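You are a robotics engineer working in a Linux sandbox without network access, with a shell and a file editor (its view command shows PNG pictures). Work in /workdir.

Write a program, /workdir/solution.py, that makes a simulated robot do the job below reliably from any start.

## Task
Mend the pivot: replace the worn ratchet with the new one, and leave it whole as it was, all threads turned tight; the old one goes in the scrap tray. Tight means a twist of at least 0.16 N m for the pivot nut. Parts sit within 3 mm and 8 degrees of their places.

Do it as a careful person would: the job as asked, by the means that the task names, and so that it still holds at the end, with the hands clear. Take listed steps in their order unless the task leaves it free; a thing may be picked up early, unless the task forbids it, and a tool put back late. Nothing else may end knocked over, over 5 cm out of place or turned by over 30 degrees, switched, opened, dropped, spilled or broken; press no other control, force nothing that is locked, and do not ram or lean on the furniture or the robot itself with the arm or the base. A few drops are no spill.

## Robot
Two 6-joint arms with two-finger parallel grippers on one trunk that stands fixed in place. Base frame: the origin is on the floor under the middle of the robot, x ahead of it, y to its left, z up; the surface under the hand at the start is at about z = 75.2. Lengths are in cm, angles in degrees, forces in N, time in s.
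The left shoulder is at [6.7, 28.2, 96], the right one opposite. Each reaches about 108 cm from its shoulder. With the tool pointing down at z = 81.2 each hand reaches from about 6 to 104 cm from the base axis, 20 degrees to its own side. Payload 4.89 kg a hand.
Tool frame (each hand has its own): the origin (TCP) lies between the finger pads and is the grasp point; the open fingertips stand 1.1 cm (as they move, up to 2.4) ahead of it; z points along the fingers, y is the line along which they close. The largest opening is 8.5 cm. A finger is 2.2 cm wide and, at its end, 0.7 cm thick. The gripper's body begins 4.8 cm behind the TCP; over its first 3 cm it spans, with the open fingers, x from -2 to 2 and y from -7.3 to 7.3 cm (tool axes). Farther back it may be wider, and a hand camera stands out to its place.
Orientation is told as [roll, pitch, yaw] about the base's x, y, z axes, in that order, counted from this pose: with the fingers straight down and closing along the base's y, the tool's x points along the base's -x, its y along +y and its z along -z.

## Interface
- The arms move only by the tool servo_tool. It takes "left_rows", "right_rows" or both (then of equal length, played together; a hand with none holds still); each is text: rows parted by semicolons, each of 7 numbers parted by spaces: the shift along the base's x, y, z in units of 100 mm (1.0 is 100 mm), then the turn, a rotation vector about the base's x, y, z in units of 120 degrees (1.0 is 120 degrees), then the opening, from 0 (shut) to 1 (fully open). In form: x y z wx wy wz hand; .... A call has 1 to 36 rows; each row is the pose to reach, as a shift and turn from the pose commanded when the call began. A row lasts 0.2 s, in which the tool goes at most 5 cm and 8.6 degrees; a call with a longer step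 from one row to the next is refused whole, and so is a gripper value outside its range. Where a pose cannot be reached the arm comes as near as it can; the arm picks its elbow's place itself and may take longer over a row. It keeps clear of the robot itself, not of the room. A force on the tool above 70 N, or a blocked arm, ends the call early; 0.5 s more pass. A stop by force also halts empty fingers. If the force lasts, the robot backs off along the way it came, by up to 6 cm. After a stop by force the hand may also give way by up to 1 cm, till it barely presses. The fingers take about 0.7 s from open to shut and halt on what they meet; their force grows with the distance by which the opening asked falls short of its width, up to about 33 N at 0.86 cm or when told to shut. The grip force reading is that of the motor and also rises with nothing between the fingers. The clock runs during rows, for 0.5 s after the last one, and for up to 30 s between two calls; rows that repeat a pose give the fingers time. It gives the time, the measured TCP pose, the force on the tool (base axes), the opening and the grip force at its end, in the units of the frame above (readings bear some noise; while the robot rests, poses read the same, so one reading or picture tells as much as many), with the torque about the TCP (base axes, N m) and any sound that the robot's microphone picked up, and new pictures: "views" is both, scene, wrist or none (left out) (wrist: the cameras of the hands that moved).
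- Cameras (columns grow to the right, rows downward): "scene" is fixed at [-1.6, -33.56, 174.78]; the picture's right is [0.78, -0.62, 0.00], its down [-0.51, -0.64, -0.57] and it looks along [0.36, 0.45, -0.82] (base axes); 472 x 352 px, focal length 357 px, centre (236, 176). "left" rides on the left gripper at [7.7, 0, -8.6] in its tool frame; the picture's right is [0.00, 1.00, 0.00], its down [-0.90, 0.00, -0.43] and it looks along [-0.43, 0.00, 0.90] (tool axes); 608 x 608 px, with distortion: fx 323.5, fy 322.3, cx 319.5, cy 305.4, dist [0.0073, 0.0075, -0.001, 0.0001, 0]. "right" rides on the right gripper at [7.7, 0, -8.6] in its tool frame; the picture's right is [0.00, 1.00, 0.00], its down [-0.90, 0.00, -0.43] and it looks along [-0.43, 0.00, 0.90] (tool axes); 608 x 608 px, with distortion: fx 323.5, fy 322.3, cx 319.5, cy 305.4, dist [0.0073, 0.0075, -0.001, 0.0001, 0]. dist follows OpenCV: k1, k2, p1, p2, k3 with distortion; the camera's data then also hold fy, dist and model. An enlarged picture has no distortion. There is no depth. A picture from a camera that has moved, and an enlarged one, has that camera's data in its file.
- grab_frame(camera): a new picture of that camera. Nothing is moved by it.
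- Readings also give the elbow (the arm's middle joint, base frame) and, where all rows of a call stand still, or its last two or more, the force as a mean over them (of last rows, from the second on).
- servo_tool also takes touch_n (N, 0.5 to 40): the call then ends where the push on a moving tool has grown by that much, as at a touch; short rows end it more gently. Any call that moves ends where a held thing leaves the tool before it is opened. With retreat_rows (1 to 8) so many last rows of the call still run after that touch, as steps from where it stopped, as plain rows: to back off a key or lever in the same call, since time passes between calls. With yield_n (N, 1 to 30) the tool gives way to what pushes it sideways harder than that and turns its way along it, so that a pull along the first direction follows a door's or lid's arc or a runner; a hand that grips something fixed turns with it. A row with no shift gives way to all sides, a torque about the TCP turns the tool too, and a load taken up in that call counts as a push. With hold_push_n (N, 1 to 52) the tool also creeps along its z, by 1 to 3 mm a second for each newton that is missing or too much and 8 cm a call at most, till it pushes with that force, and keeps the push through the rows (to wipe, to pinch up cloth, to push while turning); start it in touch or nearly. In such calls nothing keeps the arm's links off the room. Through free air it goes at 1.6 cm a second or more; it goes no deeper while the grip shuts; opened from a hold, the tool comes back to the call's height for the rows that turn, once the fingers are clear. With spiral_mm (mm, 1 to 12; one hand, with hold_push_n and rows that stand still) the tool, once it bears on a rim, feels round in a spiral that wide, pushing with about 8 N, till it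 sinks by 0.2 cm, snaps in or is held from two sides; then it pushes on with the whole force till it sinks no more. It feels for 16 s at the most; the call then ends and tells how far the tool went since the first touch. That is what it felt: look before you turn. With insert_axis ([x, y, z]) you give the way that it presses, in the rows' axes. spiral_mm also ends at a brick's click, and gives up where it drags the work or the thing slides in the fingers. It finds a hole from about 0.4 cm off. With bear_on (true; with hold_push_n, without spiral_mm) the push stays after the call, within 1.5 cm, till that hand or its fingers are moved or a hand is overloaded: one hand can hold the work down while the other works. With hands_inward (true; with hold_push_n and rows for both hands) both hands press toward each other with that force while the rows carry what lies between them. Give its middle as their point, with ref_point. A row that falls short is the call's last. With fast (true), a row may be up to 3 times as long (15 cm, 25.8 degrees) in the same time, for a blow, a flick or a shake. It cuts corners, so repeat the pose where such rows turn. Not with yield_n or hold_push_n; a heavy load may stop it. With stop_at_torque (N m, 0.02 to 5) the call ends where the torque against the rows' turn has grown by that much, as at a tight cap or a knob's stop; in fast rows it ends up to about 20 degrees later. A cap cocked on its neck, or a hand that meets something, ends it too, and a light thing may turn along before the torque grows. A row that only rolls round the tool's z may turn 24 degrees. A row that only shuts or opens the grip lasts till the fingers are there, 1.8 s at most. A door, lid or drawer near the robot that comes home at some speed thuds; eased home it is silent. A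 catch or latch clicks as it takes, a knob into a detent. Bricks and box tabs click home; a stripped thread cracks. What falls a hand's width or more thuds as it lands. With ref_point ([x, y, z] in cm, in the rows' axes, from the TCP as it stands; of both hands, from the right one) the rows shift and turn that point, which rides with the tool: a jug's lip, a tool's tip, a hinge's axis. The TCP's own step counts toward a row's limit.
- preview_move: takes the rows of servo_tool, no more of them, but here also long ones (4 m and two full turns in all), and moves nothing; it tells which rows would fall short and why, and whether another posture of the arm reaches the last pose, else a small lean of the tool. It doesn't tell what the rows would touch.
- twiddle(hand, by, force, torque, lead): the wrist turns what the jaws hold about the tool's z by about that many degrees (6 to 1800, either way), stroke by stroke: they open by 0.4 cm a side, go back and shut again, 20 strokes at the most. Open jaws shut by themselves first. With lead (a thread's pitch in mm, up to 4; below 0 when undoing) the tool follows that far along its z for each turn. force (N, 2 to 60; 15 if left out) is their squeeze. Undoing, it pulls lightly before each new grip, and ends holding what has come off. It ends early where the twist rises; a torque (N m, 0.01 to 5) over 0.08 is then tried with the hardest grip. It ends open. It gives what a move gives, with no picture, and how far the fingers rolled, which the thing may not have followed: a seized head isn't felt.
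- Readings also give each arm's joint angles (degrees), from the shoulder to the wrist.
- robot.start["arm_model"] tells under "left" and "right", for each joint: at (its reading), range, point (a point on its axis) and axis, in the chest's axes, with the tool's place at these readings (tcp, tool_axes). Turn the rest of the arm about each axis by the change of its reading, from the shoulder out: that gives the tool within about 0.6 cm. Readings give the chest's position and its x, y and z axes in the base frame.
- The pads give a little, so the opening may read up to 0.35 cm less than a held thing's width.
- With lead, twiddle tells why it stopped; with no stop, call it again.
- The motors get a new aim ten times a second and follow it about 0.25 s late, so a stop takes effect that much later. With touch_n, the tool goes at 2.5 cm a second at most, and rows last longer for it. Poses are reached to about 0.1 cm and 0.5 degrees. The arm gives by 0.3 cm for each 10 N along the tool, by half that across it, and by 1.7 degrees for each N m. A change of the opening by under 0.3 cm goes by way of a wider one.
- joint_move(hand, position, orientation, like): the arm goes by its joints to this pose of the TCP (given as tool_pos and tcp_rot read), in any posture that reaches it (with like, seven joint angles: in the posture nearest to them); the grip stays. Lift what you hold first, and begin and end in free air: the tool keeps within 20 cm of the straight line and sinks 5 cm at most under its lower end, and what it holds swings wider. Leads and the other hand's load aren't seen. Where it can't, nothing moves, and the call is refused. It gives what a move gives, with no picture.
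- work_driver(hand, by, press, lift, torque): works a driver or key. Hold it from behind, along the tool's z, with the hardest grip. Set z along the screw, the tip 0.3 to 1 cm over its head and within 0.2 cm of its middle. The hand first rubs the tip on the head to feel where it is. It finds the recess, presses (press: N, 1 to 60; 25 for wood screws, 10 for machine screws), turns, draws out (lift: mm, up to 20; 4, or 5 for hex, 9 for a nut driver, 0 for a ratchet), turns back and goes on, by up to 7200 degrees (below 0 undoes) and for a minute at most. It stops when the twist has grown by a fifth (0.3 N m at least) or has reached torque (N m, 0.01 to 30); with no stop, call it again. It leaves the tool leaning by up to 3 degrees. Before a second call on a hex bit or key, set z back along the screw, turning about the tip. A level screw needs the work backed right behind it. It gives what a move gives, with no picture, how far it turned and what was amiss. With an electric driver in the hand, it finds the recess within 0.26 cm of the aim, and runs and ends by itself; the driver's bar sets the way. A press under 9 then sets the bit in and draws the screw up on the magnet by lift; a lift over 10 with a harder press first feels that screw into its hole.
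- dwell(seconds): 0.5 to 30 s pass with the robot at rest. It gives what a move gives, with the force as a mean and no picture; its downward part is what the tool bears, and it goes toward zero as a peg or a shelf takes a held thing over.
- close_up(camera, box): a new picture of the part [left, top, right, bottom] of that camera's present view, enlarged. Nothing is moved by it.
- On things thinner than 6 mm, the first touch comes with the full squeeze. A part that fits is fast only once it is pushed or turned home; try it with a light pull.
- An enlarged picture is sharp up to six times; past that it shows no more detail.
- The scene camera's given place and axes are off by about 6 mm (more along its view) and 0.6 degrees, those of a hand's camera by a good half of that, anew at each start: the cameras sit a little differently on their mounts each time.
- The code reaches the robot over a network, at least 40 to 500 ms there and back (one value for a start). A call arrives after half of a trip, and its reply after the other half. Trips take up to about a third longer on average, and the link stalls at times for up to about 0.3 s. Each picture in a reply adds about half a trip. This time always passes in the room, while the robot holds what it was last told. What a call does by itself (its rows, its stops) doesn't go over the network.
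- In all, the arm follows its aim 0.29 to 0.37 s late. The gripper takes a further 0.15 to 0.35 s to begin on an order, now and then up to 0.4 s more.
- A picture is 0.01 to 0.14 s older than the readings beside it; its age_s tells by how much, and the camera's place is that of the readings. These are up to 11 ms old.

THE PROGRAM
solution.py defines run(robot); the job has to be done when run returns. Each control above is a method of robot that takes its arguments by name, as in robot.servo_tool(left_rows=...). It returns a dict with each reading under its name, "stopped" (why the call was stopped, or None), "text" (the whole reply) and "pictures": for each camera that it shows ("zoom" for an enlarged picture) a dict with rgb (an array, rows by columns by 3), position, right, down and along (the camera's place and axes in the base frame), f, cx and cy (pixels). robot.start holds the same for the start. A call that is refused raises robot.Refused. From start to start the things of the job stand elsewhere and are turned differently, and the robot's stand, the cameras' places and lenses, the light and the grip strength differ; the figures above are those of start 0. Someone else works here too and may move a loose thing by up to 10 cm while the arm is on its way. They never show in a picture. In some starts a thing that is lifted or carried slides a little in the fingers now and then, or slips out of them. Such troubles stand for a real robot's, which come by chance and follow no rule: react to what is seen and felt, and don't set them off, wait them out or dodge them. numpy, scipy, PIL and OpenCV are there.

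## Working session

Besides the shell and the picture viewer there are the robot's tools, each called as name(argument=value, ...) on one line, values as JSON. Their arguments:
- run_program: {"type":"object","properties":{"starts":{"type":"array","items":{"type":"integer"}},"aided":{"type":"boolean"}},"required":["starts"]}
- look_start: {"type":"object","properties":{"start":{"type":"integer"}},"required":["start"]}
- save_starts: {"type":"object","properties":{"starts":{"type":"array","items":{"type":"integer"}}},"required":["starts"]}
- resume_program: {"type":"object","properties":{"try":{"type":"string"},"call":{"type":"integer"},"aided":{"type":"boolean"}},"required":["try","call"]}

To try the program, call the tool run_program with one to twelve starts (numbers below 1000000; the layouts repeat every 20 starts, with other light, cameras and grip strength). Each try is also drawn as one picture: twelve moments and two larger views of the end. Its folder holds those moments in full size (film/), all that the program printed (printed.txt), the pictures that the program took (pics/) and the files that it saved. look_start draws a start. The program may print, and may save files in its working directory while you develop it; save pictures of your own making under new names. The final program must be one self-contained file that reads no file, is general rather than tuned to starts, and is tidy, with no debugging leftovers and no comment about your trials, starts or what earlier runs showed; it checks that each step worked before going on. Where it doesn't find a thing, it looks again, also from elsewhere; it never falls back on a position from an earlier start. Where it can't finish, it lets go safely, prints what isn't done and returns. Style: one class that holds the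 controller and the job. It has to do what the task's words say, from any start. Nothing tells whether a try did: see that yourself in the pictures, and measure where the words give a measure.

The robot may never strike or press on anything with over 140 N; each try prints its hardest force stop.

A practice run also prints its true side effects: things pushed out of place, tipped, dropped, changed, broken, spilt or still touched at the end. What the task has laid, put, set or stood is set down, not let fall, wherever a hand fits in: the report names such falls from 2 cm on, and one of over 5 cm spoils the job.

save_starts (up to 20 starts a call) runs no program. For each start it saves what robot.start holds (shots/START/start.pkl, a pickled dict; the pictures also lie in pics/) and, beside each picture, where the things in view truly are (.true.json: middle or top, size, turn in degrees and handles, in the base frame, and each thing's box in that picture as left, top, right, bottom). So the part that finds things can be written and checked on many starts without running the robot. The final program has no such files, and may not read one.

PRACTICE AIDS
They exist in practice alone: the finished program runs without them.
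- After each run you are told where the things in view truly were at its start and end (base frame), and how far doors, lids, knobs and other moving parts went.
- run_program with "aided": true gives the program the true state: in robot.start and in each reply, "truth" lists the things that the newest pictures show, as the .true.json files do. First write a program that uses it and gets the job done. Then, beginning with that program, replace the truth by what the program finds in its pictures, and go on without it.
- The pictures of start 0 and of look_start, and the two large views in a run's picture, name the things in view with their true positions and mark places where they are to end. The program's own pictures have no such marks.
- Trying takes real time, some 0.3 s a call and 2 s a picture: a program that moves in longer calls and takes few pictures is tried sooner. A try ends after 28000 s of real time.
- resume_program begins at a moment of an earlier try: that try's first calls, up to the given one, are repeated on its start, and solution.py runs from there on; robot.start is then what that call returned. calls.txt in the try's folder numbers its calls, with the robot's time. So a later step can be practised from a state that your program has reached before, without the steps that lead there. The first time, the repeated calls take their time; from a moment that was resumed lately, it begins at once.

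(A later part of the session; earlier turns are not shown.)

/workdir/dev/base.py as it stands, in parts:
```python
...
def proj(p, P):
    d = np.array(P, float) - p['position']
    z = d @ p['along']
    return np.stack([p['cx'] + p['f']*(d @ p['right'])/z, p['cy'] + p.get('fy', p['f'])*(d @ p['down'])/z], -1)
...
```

View /workdir/v/a.png

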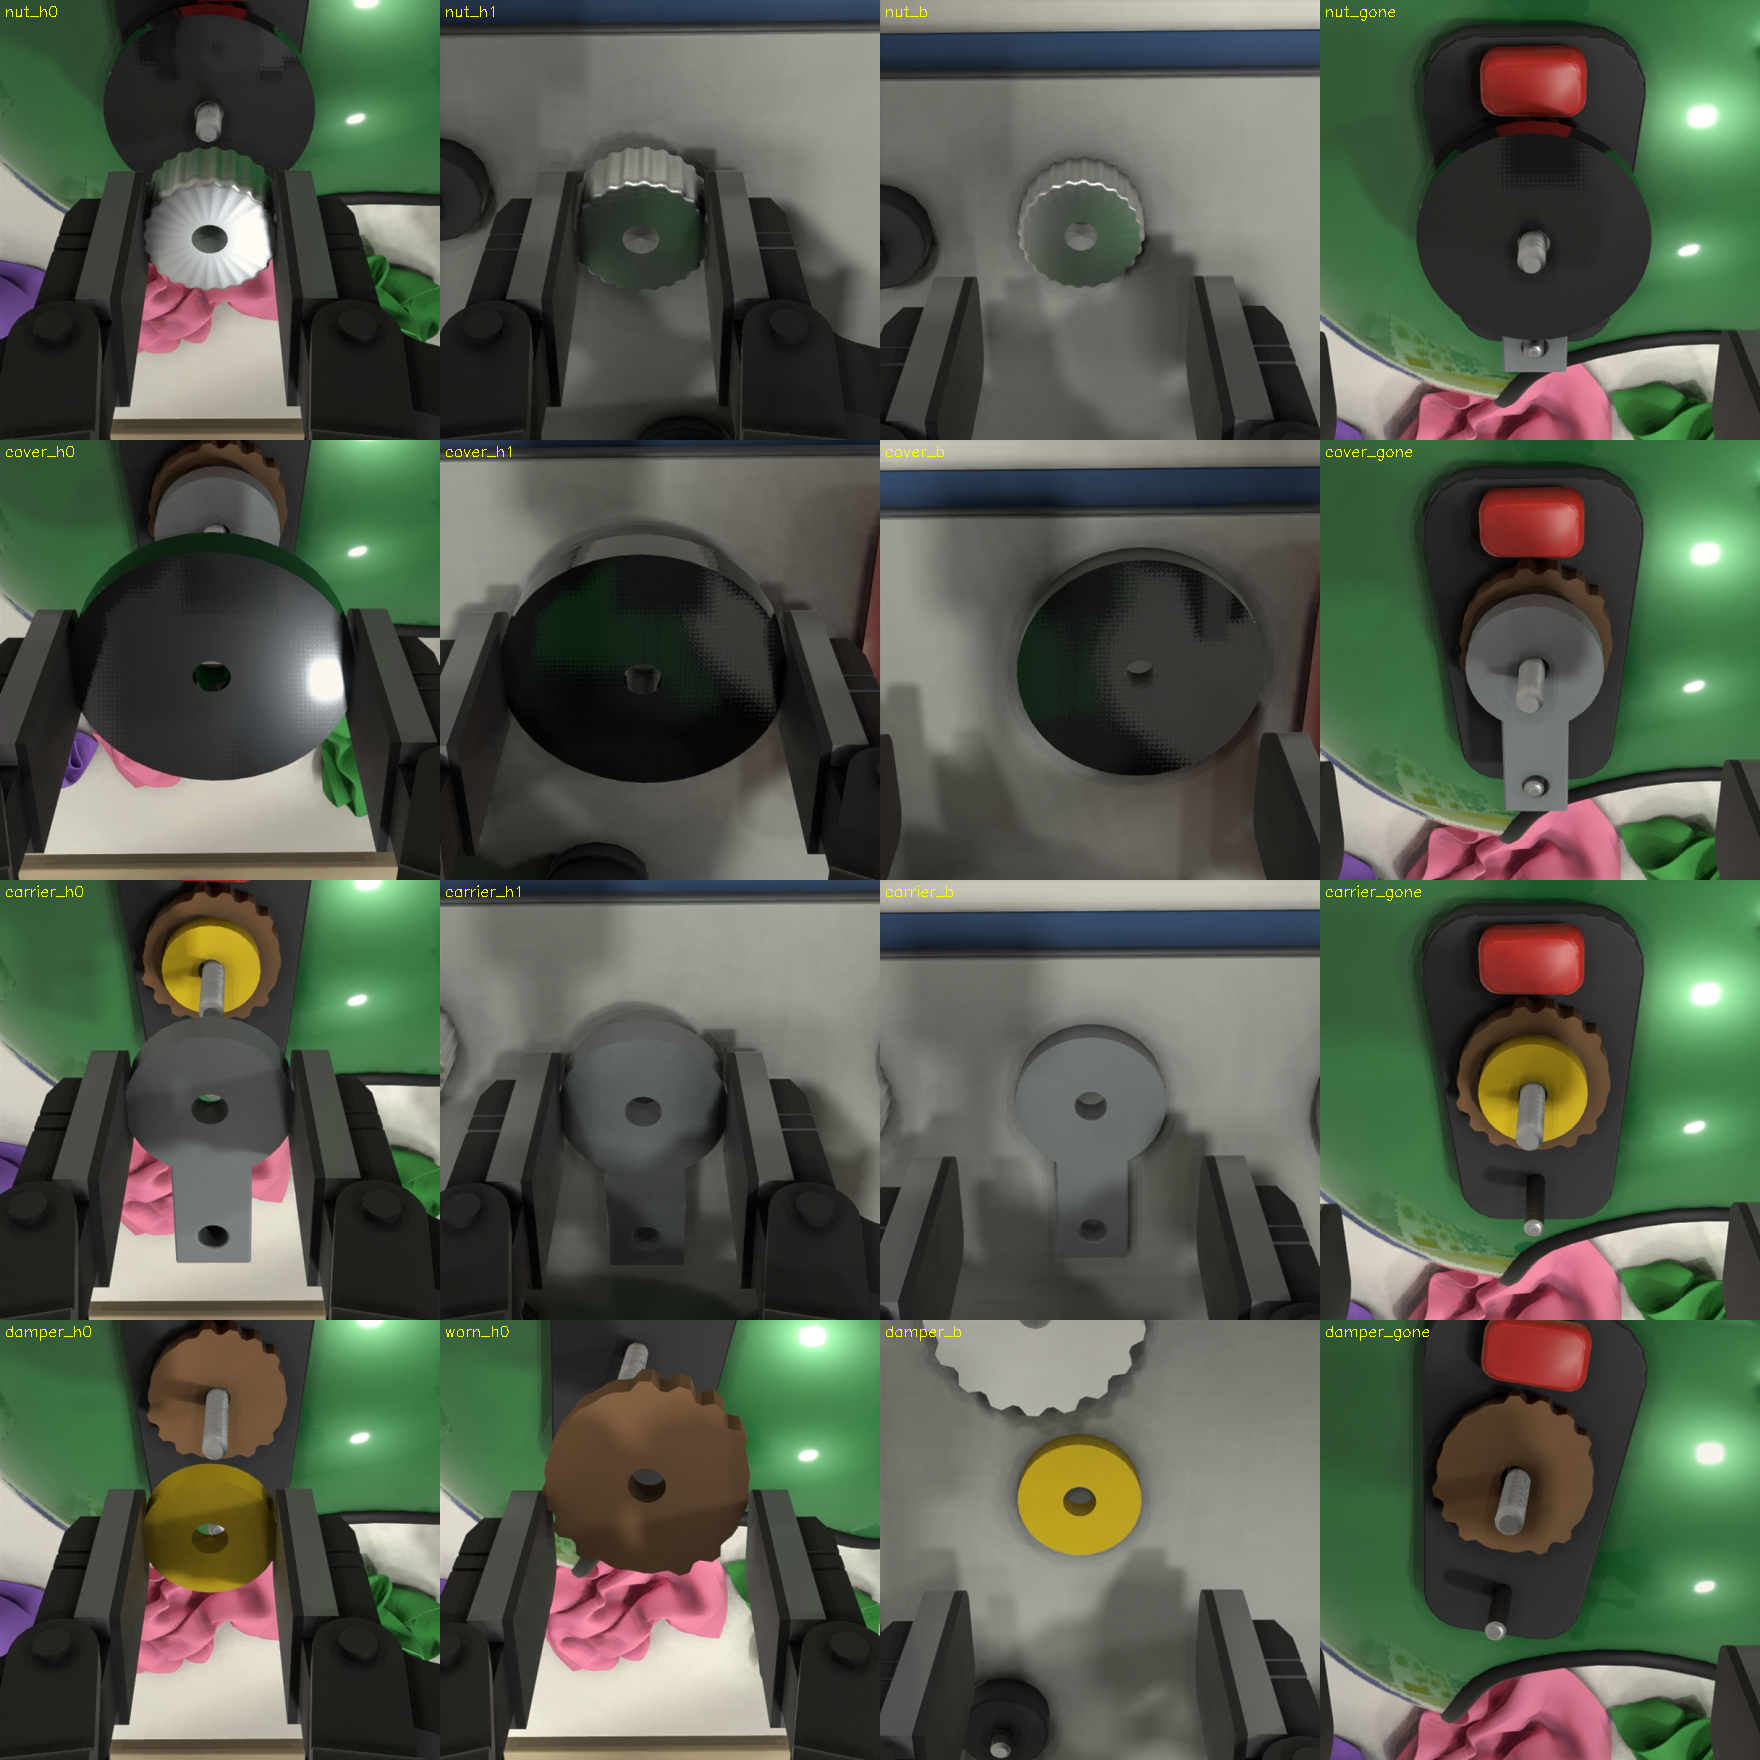

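```bash
cd /workdir; cat > dev/t3.py <<'EOF'
import sys; sys.path.insert(0,'dev')
from base import *
q=np.array([0.301,-0.153,-0.571,*np.radians([0.16,-0.093,0.81])])
def load(f):
    p=pickle.load(open(f,'rb')); C=np.stack([p['right'],p['down'],p['along']],1)
    C2=C@Rot.from_rotvec(q[3:]).as_matrix()
    return dict(p,position=p['position']+C@q[:3],right=C2[:,0],down=C2[:,1],along=C2[:,2])
def rect(p,c,half=3.2,n=640):
    xs=(np.arange(n)-n/2+.5)*2*half/n
    Y,X=np.meshgrid(xs,xs)
    u=proj(p,np.array(c)+np.stack([X,Y,0*X],-1)).astype(np.float32)
    im=cv2.remap(p['rgb'][...,::-1].copy(),u[...,0],u[...,1],cv2.INTER_LINEAR)
    im=(255*(im/255.)**0.7).astype(np.uint8)
    for k in np.arange(-3,3.01,0.5):
        j=int(n/2+k*n/2/half); L=12 if k==int(k) else 6
        cv2.line(im,(j,0),(j,L),(0,255,255)); cv2.line(im,(0,j),(L,j),(0,255,255))
    return im
d='runs/007_start0/'
ims=[rect(load('runs/002_start0/mat1z.pkl'),[26,-14,77.3]),rect(load(d+'carrier_b.pkl'),[26.4,3.1,76.5]),rect(load(d+'carrier_gone.pkl'),[42.87,6,106.35])]
cv2.imwrite('v/a.png',np.hstack(ims))
# helmet hull overlay
ims=[]
th,xx=np.meshgrid(np.linspace(0,2*np.pi,60),np.linspace(30.25,56.3,30))
g=np.sqrt(np.clip(1-((xx-43)/np.where(xx>43,13.3,20))**2,0,1))
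H=np.stack([xx,4.2+14.3*g*np.cos(th),91+12*g*np.sin(th)],-1).reshape(-1,3)
pics=[load('runs/004_start0/top.pkl'),load('runs/003_start0/mat0.pkl'),load('runs/003_start0/mat1.pkl')]
for s in (4,8,10): 
    p=pickle.load(open(f'shots/{s}/start.pkl','rb'))['pictures']['scene']; p['position']=p['position']-[5,0,0]; pics.append(p)
for p in pics:
    im=p['rgb'][...,::-1].copy(); k=608/im.shape[0]; im=cv2.resize(im,None,fx=k,fy=k)
    ok=(H-p['position'])@p['along']>2
    u=proj(p,H[ok])*k
    cv2.polylines(im,[cv2.convexHull(np.clip(u,-3000,3000).astype(np.int32))],True,(255,0,255),1)
    for a in proj(p,H[:60])*k: cv2.circle(im,(int(a[0]),int(a[1])),1,(0,255,255))
    ims.append(cv2.resize(im[:,-608:] if im.shape[1]==608 else im[:,100:708],(480,480),interpolation=cv2.INTER_AREA))
cv2.imwrite('v/b.png',np.vstack([np.hstack(ims[:3]),np.hstack(ims[3:])]))
EOF
python3 dev/t3.py
```

```text
(no output)
```

View /workdir/v/a.png

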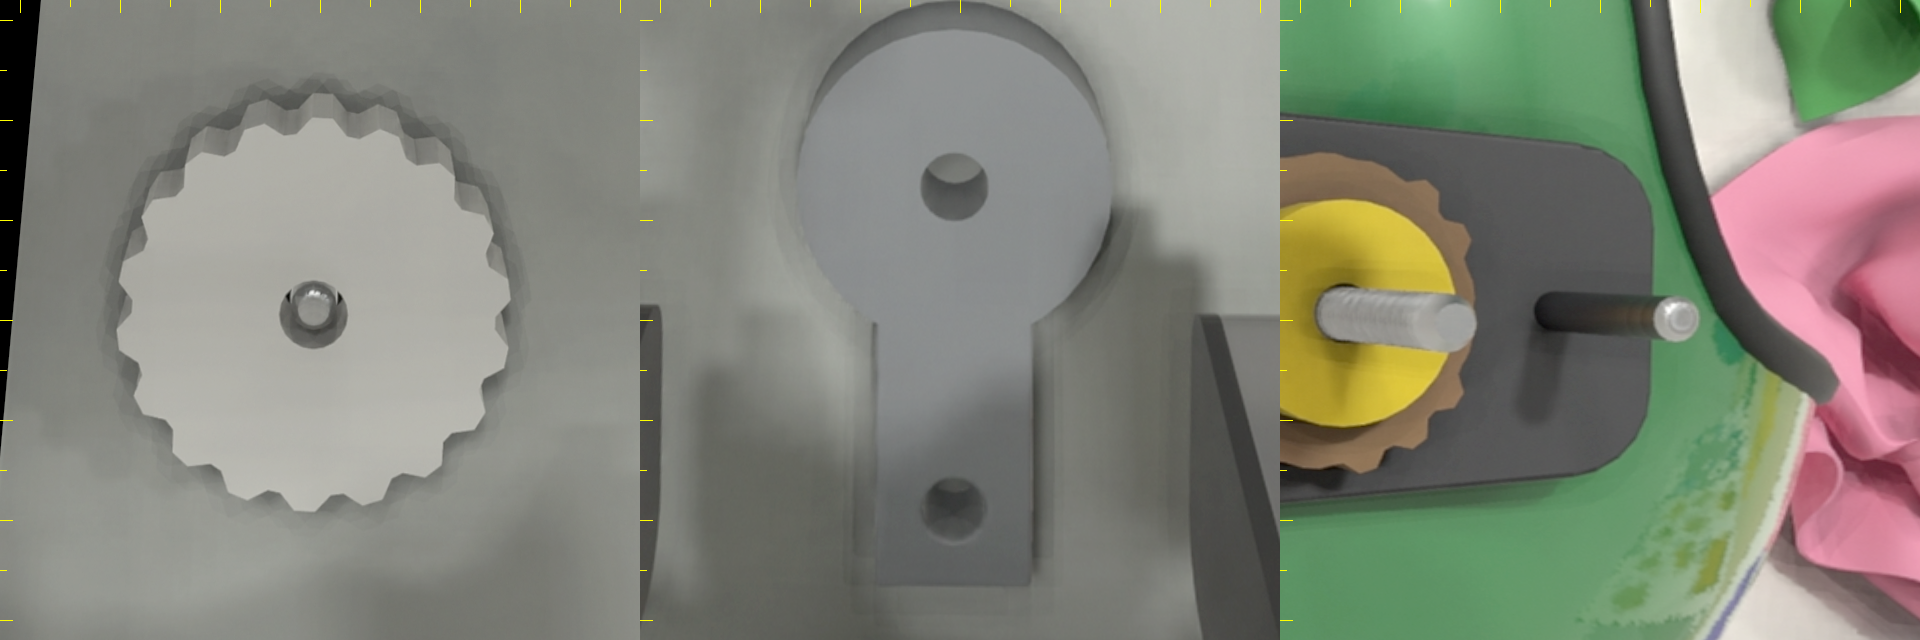

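View /workdir/v/b.png

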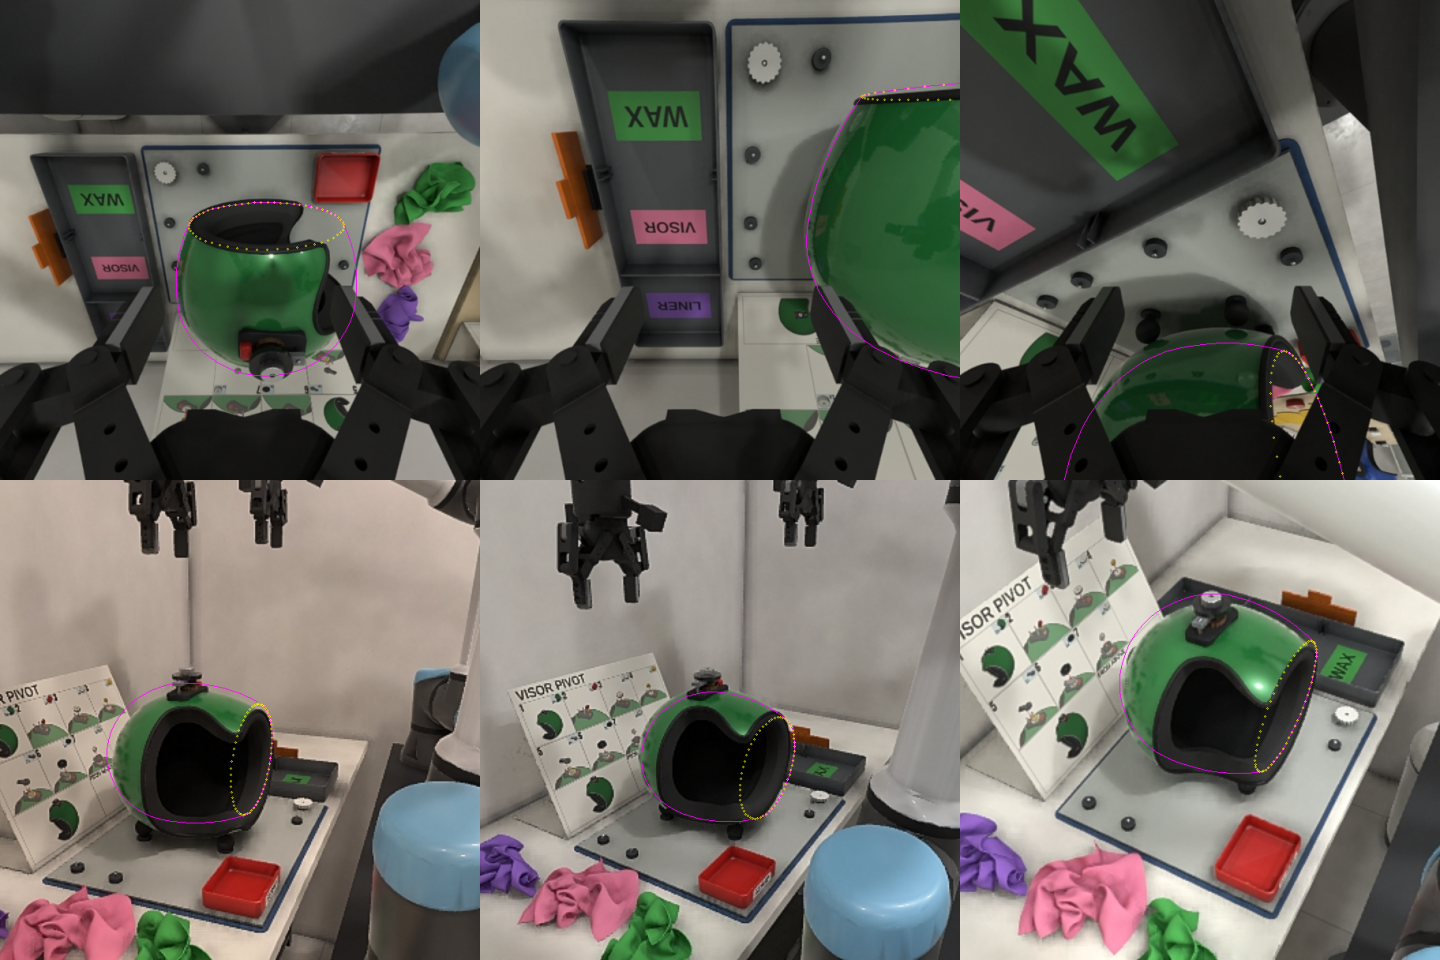

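```bash
cd /workdir; python3 -c "
import pickle,numpy as np,cv2
ims=[]
for s in [1,2,3,4,5,7,9,12,13,17]:
    d=pickle.load(open(f'shots/{s}/start.pkl','rb'))
    for c in ('right','left'):
        im=d['pictures'][c]['rgb'][:480,:,::-1].copy()
        im=cv2.resize(im,(380,300),interpolation=cv2.INTER_AREA)
        cv2.putText(im,str(s)+c[0],(5,25),0,0.8,(0,0,255),2)
        ims.append(im)
cv2.imwrite('v/a.png',np.vstack([np.hstack(ims[i*5:i*5+5]) for i in range(4)]))
for s in range(20):
    d=pickle.load(open(f'shots/{s}/start.pkl','rb')); o=[]
    for c in ('right','left'):
        p=d['pictures'][c]; im=p['rgb'].astype(np.float32); g=im.mean(2)
        sat=(im.max(2)-im.min(2))/(im.max(2)+1); m=(sat<.3)&(g>np.percentile(g,60))
        n=np.median(np.abs(g-cv2.GaussianBlur(g,(0,0),1)))
        o+=[np.median(im[m],0).astype(int).tolist(),round(float(n),2),(p['position']-d[c+'_tool_pos']).round(2).tolist(),d[c+'_tcp_rot'],p['cx'],p['fy']]
    print(s,*o)
"
```

```text
0 [162, 158, 147] 0.54 [-7.71, -0.09, 8.59] [0.0, 0.0, 0.0] 319.5 322.3 [171, 170, 166] 0.6 [-7.63, -0.09, 8.55] [0.0, 0.0, 0.0] 319.5 322.3
1 [160, 158, 150] 0.51 [-7.56, -0.02, 8.63] [0.0, 0.0, 0.0] 319.5 322.3 [179, 169, 156] 0.6 [-7.64, 0.06, 8.48] [0.0, 0.0, 0.0] 319.5 322.3
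2 [225, 219, 211] 0.61 [-7.61, -0.02, 8.65] [0.0, 0.0, 0.0] 319.5 322.3 [201, 188, 175] 0.62 [-7.61, 0.03, 8.52] [0.0, 0.0, 0.0] 319.5 322.3
3 [204, 191, 172] 0.6 [-7.64, 0.02, 8.6] [0.0, -0.1, 0.0] 319.5 322.3 [205, 192, 177] 0.59 [-7.64, 0.07, 8.53] [0.0, 0.0, 0.0] 319.5 322.3
4 [183, 176, 165] 0.59 [-7.64, 0.08, 8.65] [0.0, 0.0, 0.0] 319.5 322.3 [182, 162, 143] 0.61 [-7.69, 0.07, 8.54] [0.0, 0.0, 0.0] 319.5 322.3
5 [159, 161, 156] 0.53 [-7.72, 0.12, 8.61] [0.0, 0.0, 0.0] 319.5 322.3 [163, 161, 154] 0.58 [-7.79, 0.06, 8.49] [0.0, 0.0, 0.0] 319.5 322.3
6 [174, 163, 155] 0.56 [-7.73, -0.09, 8.63] [0.0, 0.0, 0.0] 319.5 322.3 [186, 182, 177] 0.67 [-7.66, -0.07, 8.54] [0.0, 0.0, 0.0] 319.5 322.3
7 [207, 189, 169] 0.53 [-7.61, 0.03, 8.58] [0.0, 0.0, 0.0] 319.5 322.3 [213, 195, 176] 0.57 [-7.67, 0.08, 8.51] [0.0, 0.0, 0.0] 319.5 322.3
8 [167, 160, 143] 0.56 [-7.82, 0.04, 8.61] [0.0, 0.0, 0.0] 319.5 322.3 [195, 185, 172] 0.65 [-7.75, -0.06, 8.53] [0.0, 0.0, 0.0] 319.5 322.3
9 [154, 143, 132] 0.52 [-7.71, -0.07, 8.61] [0.0, 0.0, 0.0] 319.5 322.3 [181, 168, 158] 0.61 [-7.62, -0.03, 8.52] [0.0, 0.0, 0.0] 319.5 322.3
10 [179, 173, 168] 0.55 [-7.63, 0.06, 8.59] [0.0, 0.0, 0.0] 319.5 322.3 [184, 173, 160] 0.58 [-7.72, 0.07, 8.56] [0.0, 0.0, 0.0] 319.5 322.3
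11 [162, 153, 145] 0.54 [-7.76, -0.09, 8.58] [0.0, -0.1, 0.0] 319.5 322.3 [194, 180, 167] 0.62 [-7.65, -0.09, 8.48] [0.0, 0.0, 0.0] 319.5 322.3
12 [165, 160, 150] 0.55 [-7.59, 0.01, 8.6] [0.0, 0.0, 0.0] 319.5 322.3 [166, 155, 142] 0.56 [-7.65, 0.09, 8.51] [0.0, 0.0, 0.0] 319.5 322.3
13 [161, 156, 143] 0.57 [-7.59, -0.01, 8.6] [0.1, 0.0, 0.0] 319.5 322.3 [157, 154, 139] 0.59 [-7.6, 0.09, 8.51] [0.0, 0.0, 0.0] 319.5 322.3
14 [138, 148, 144] 0.54 [-7.7, -0.08, 8.59] [0.0, 0.0, 0.0] 319.5 322.3 [185, 179, 160] 0.69 [-7.61, -0.07, 8.53] [0.0, 0.0, 0.0] 319.5 322.3
15 [181, 181, 169] 0.55 [-7.82, 0.05, 8.6] [0.0, 0.0, 0.0] 319.5 322.3 [160, 157, 146] 0.61 [-7.75, -0.08, 8.52] [0.0, 0.0, 0.0] 319.5 322.3
16 [152, 146, 140] 0.53 [-7.72, 0.12, 8.6] [0.1, 0.0, 0.0] 319.5 322.3 [176, 165, 154] 0.59 [-7.78, 0.02, 8.53] [0.0, 0.0, 0.0] 319.5 322.3
17 [170, 168, 163] 0.56 [-7.76, 0.05, 8.63] [0.0, 0.0, 0.0] 319.5 322.3 [181, 171, 163] 0.6 [-7.75, -0.02, 8.54] [0.0, 0.0, 0.0] 319.5 322.3
18 [178, 169, 160] 0.55 [-7.75, -0.03, 8.6] [0.0, 0.0, 0.0] 319.5 322.3 [157, 156, 155] 0.6 [-7.73, -0.05, 8.53] [0.0, 0.0, 0.0] 319.5 322.3
19 [205, 199, 188] 0.57 [-7.66, -0.06, 8.6] [0.1, 0.0, 0.0] 319.5 322.3 [208, 186, 168] 0.65 [-7.53, -0.01, 8.39] [0.0, 0.0, 0.0] 319.5 322.3
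```

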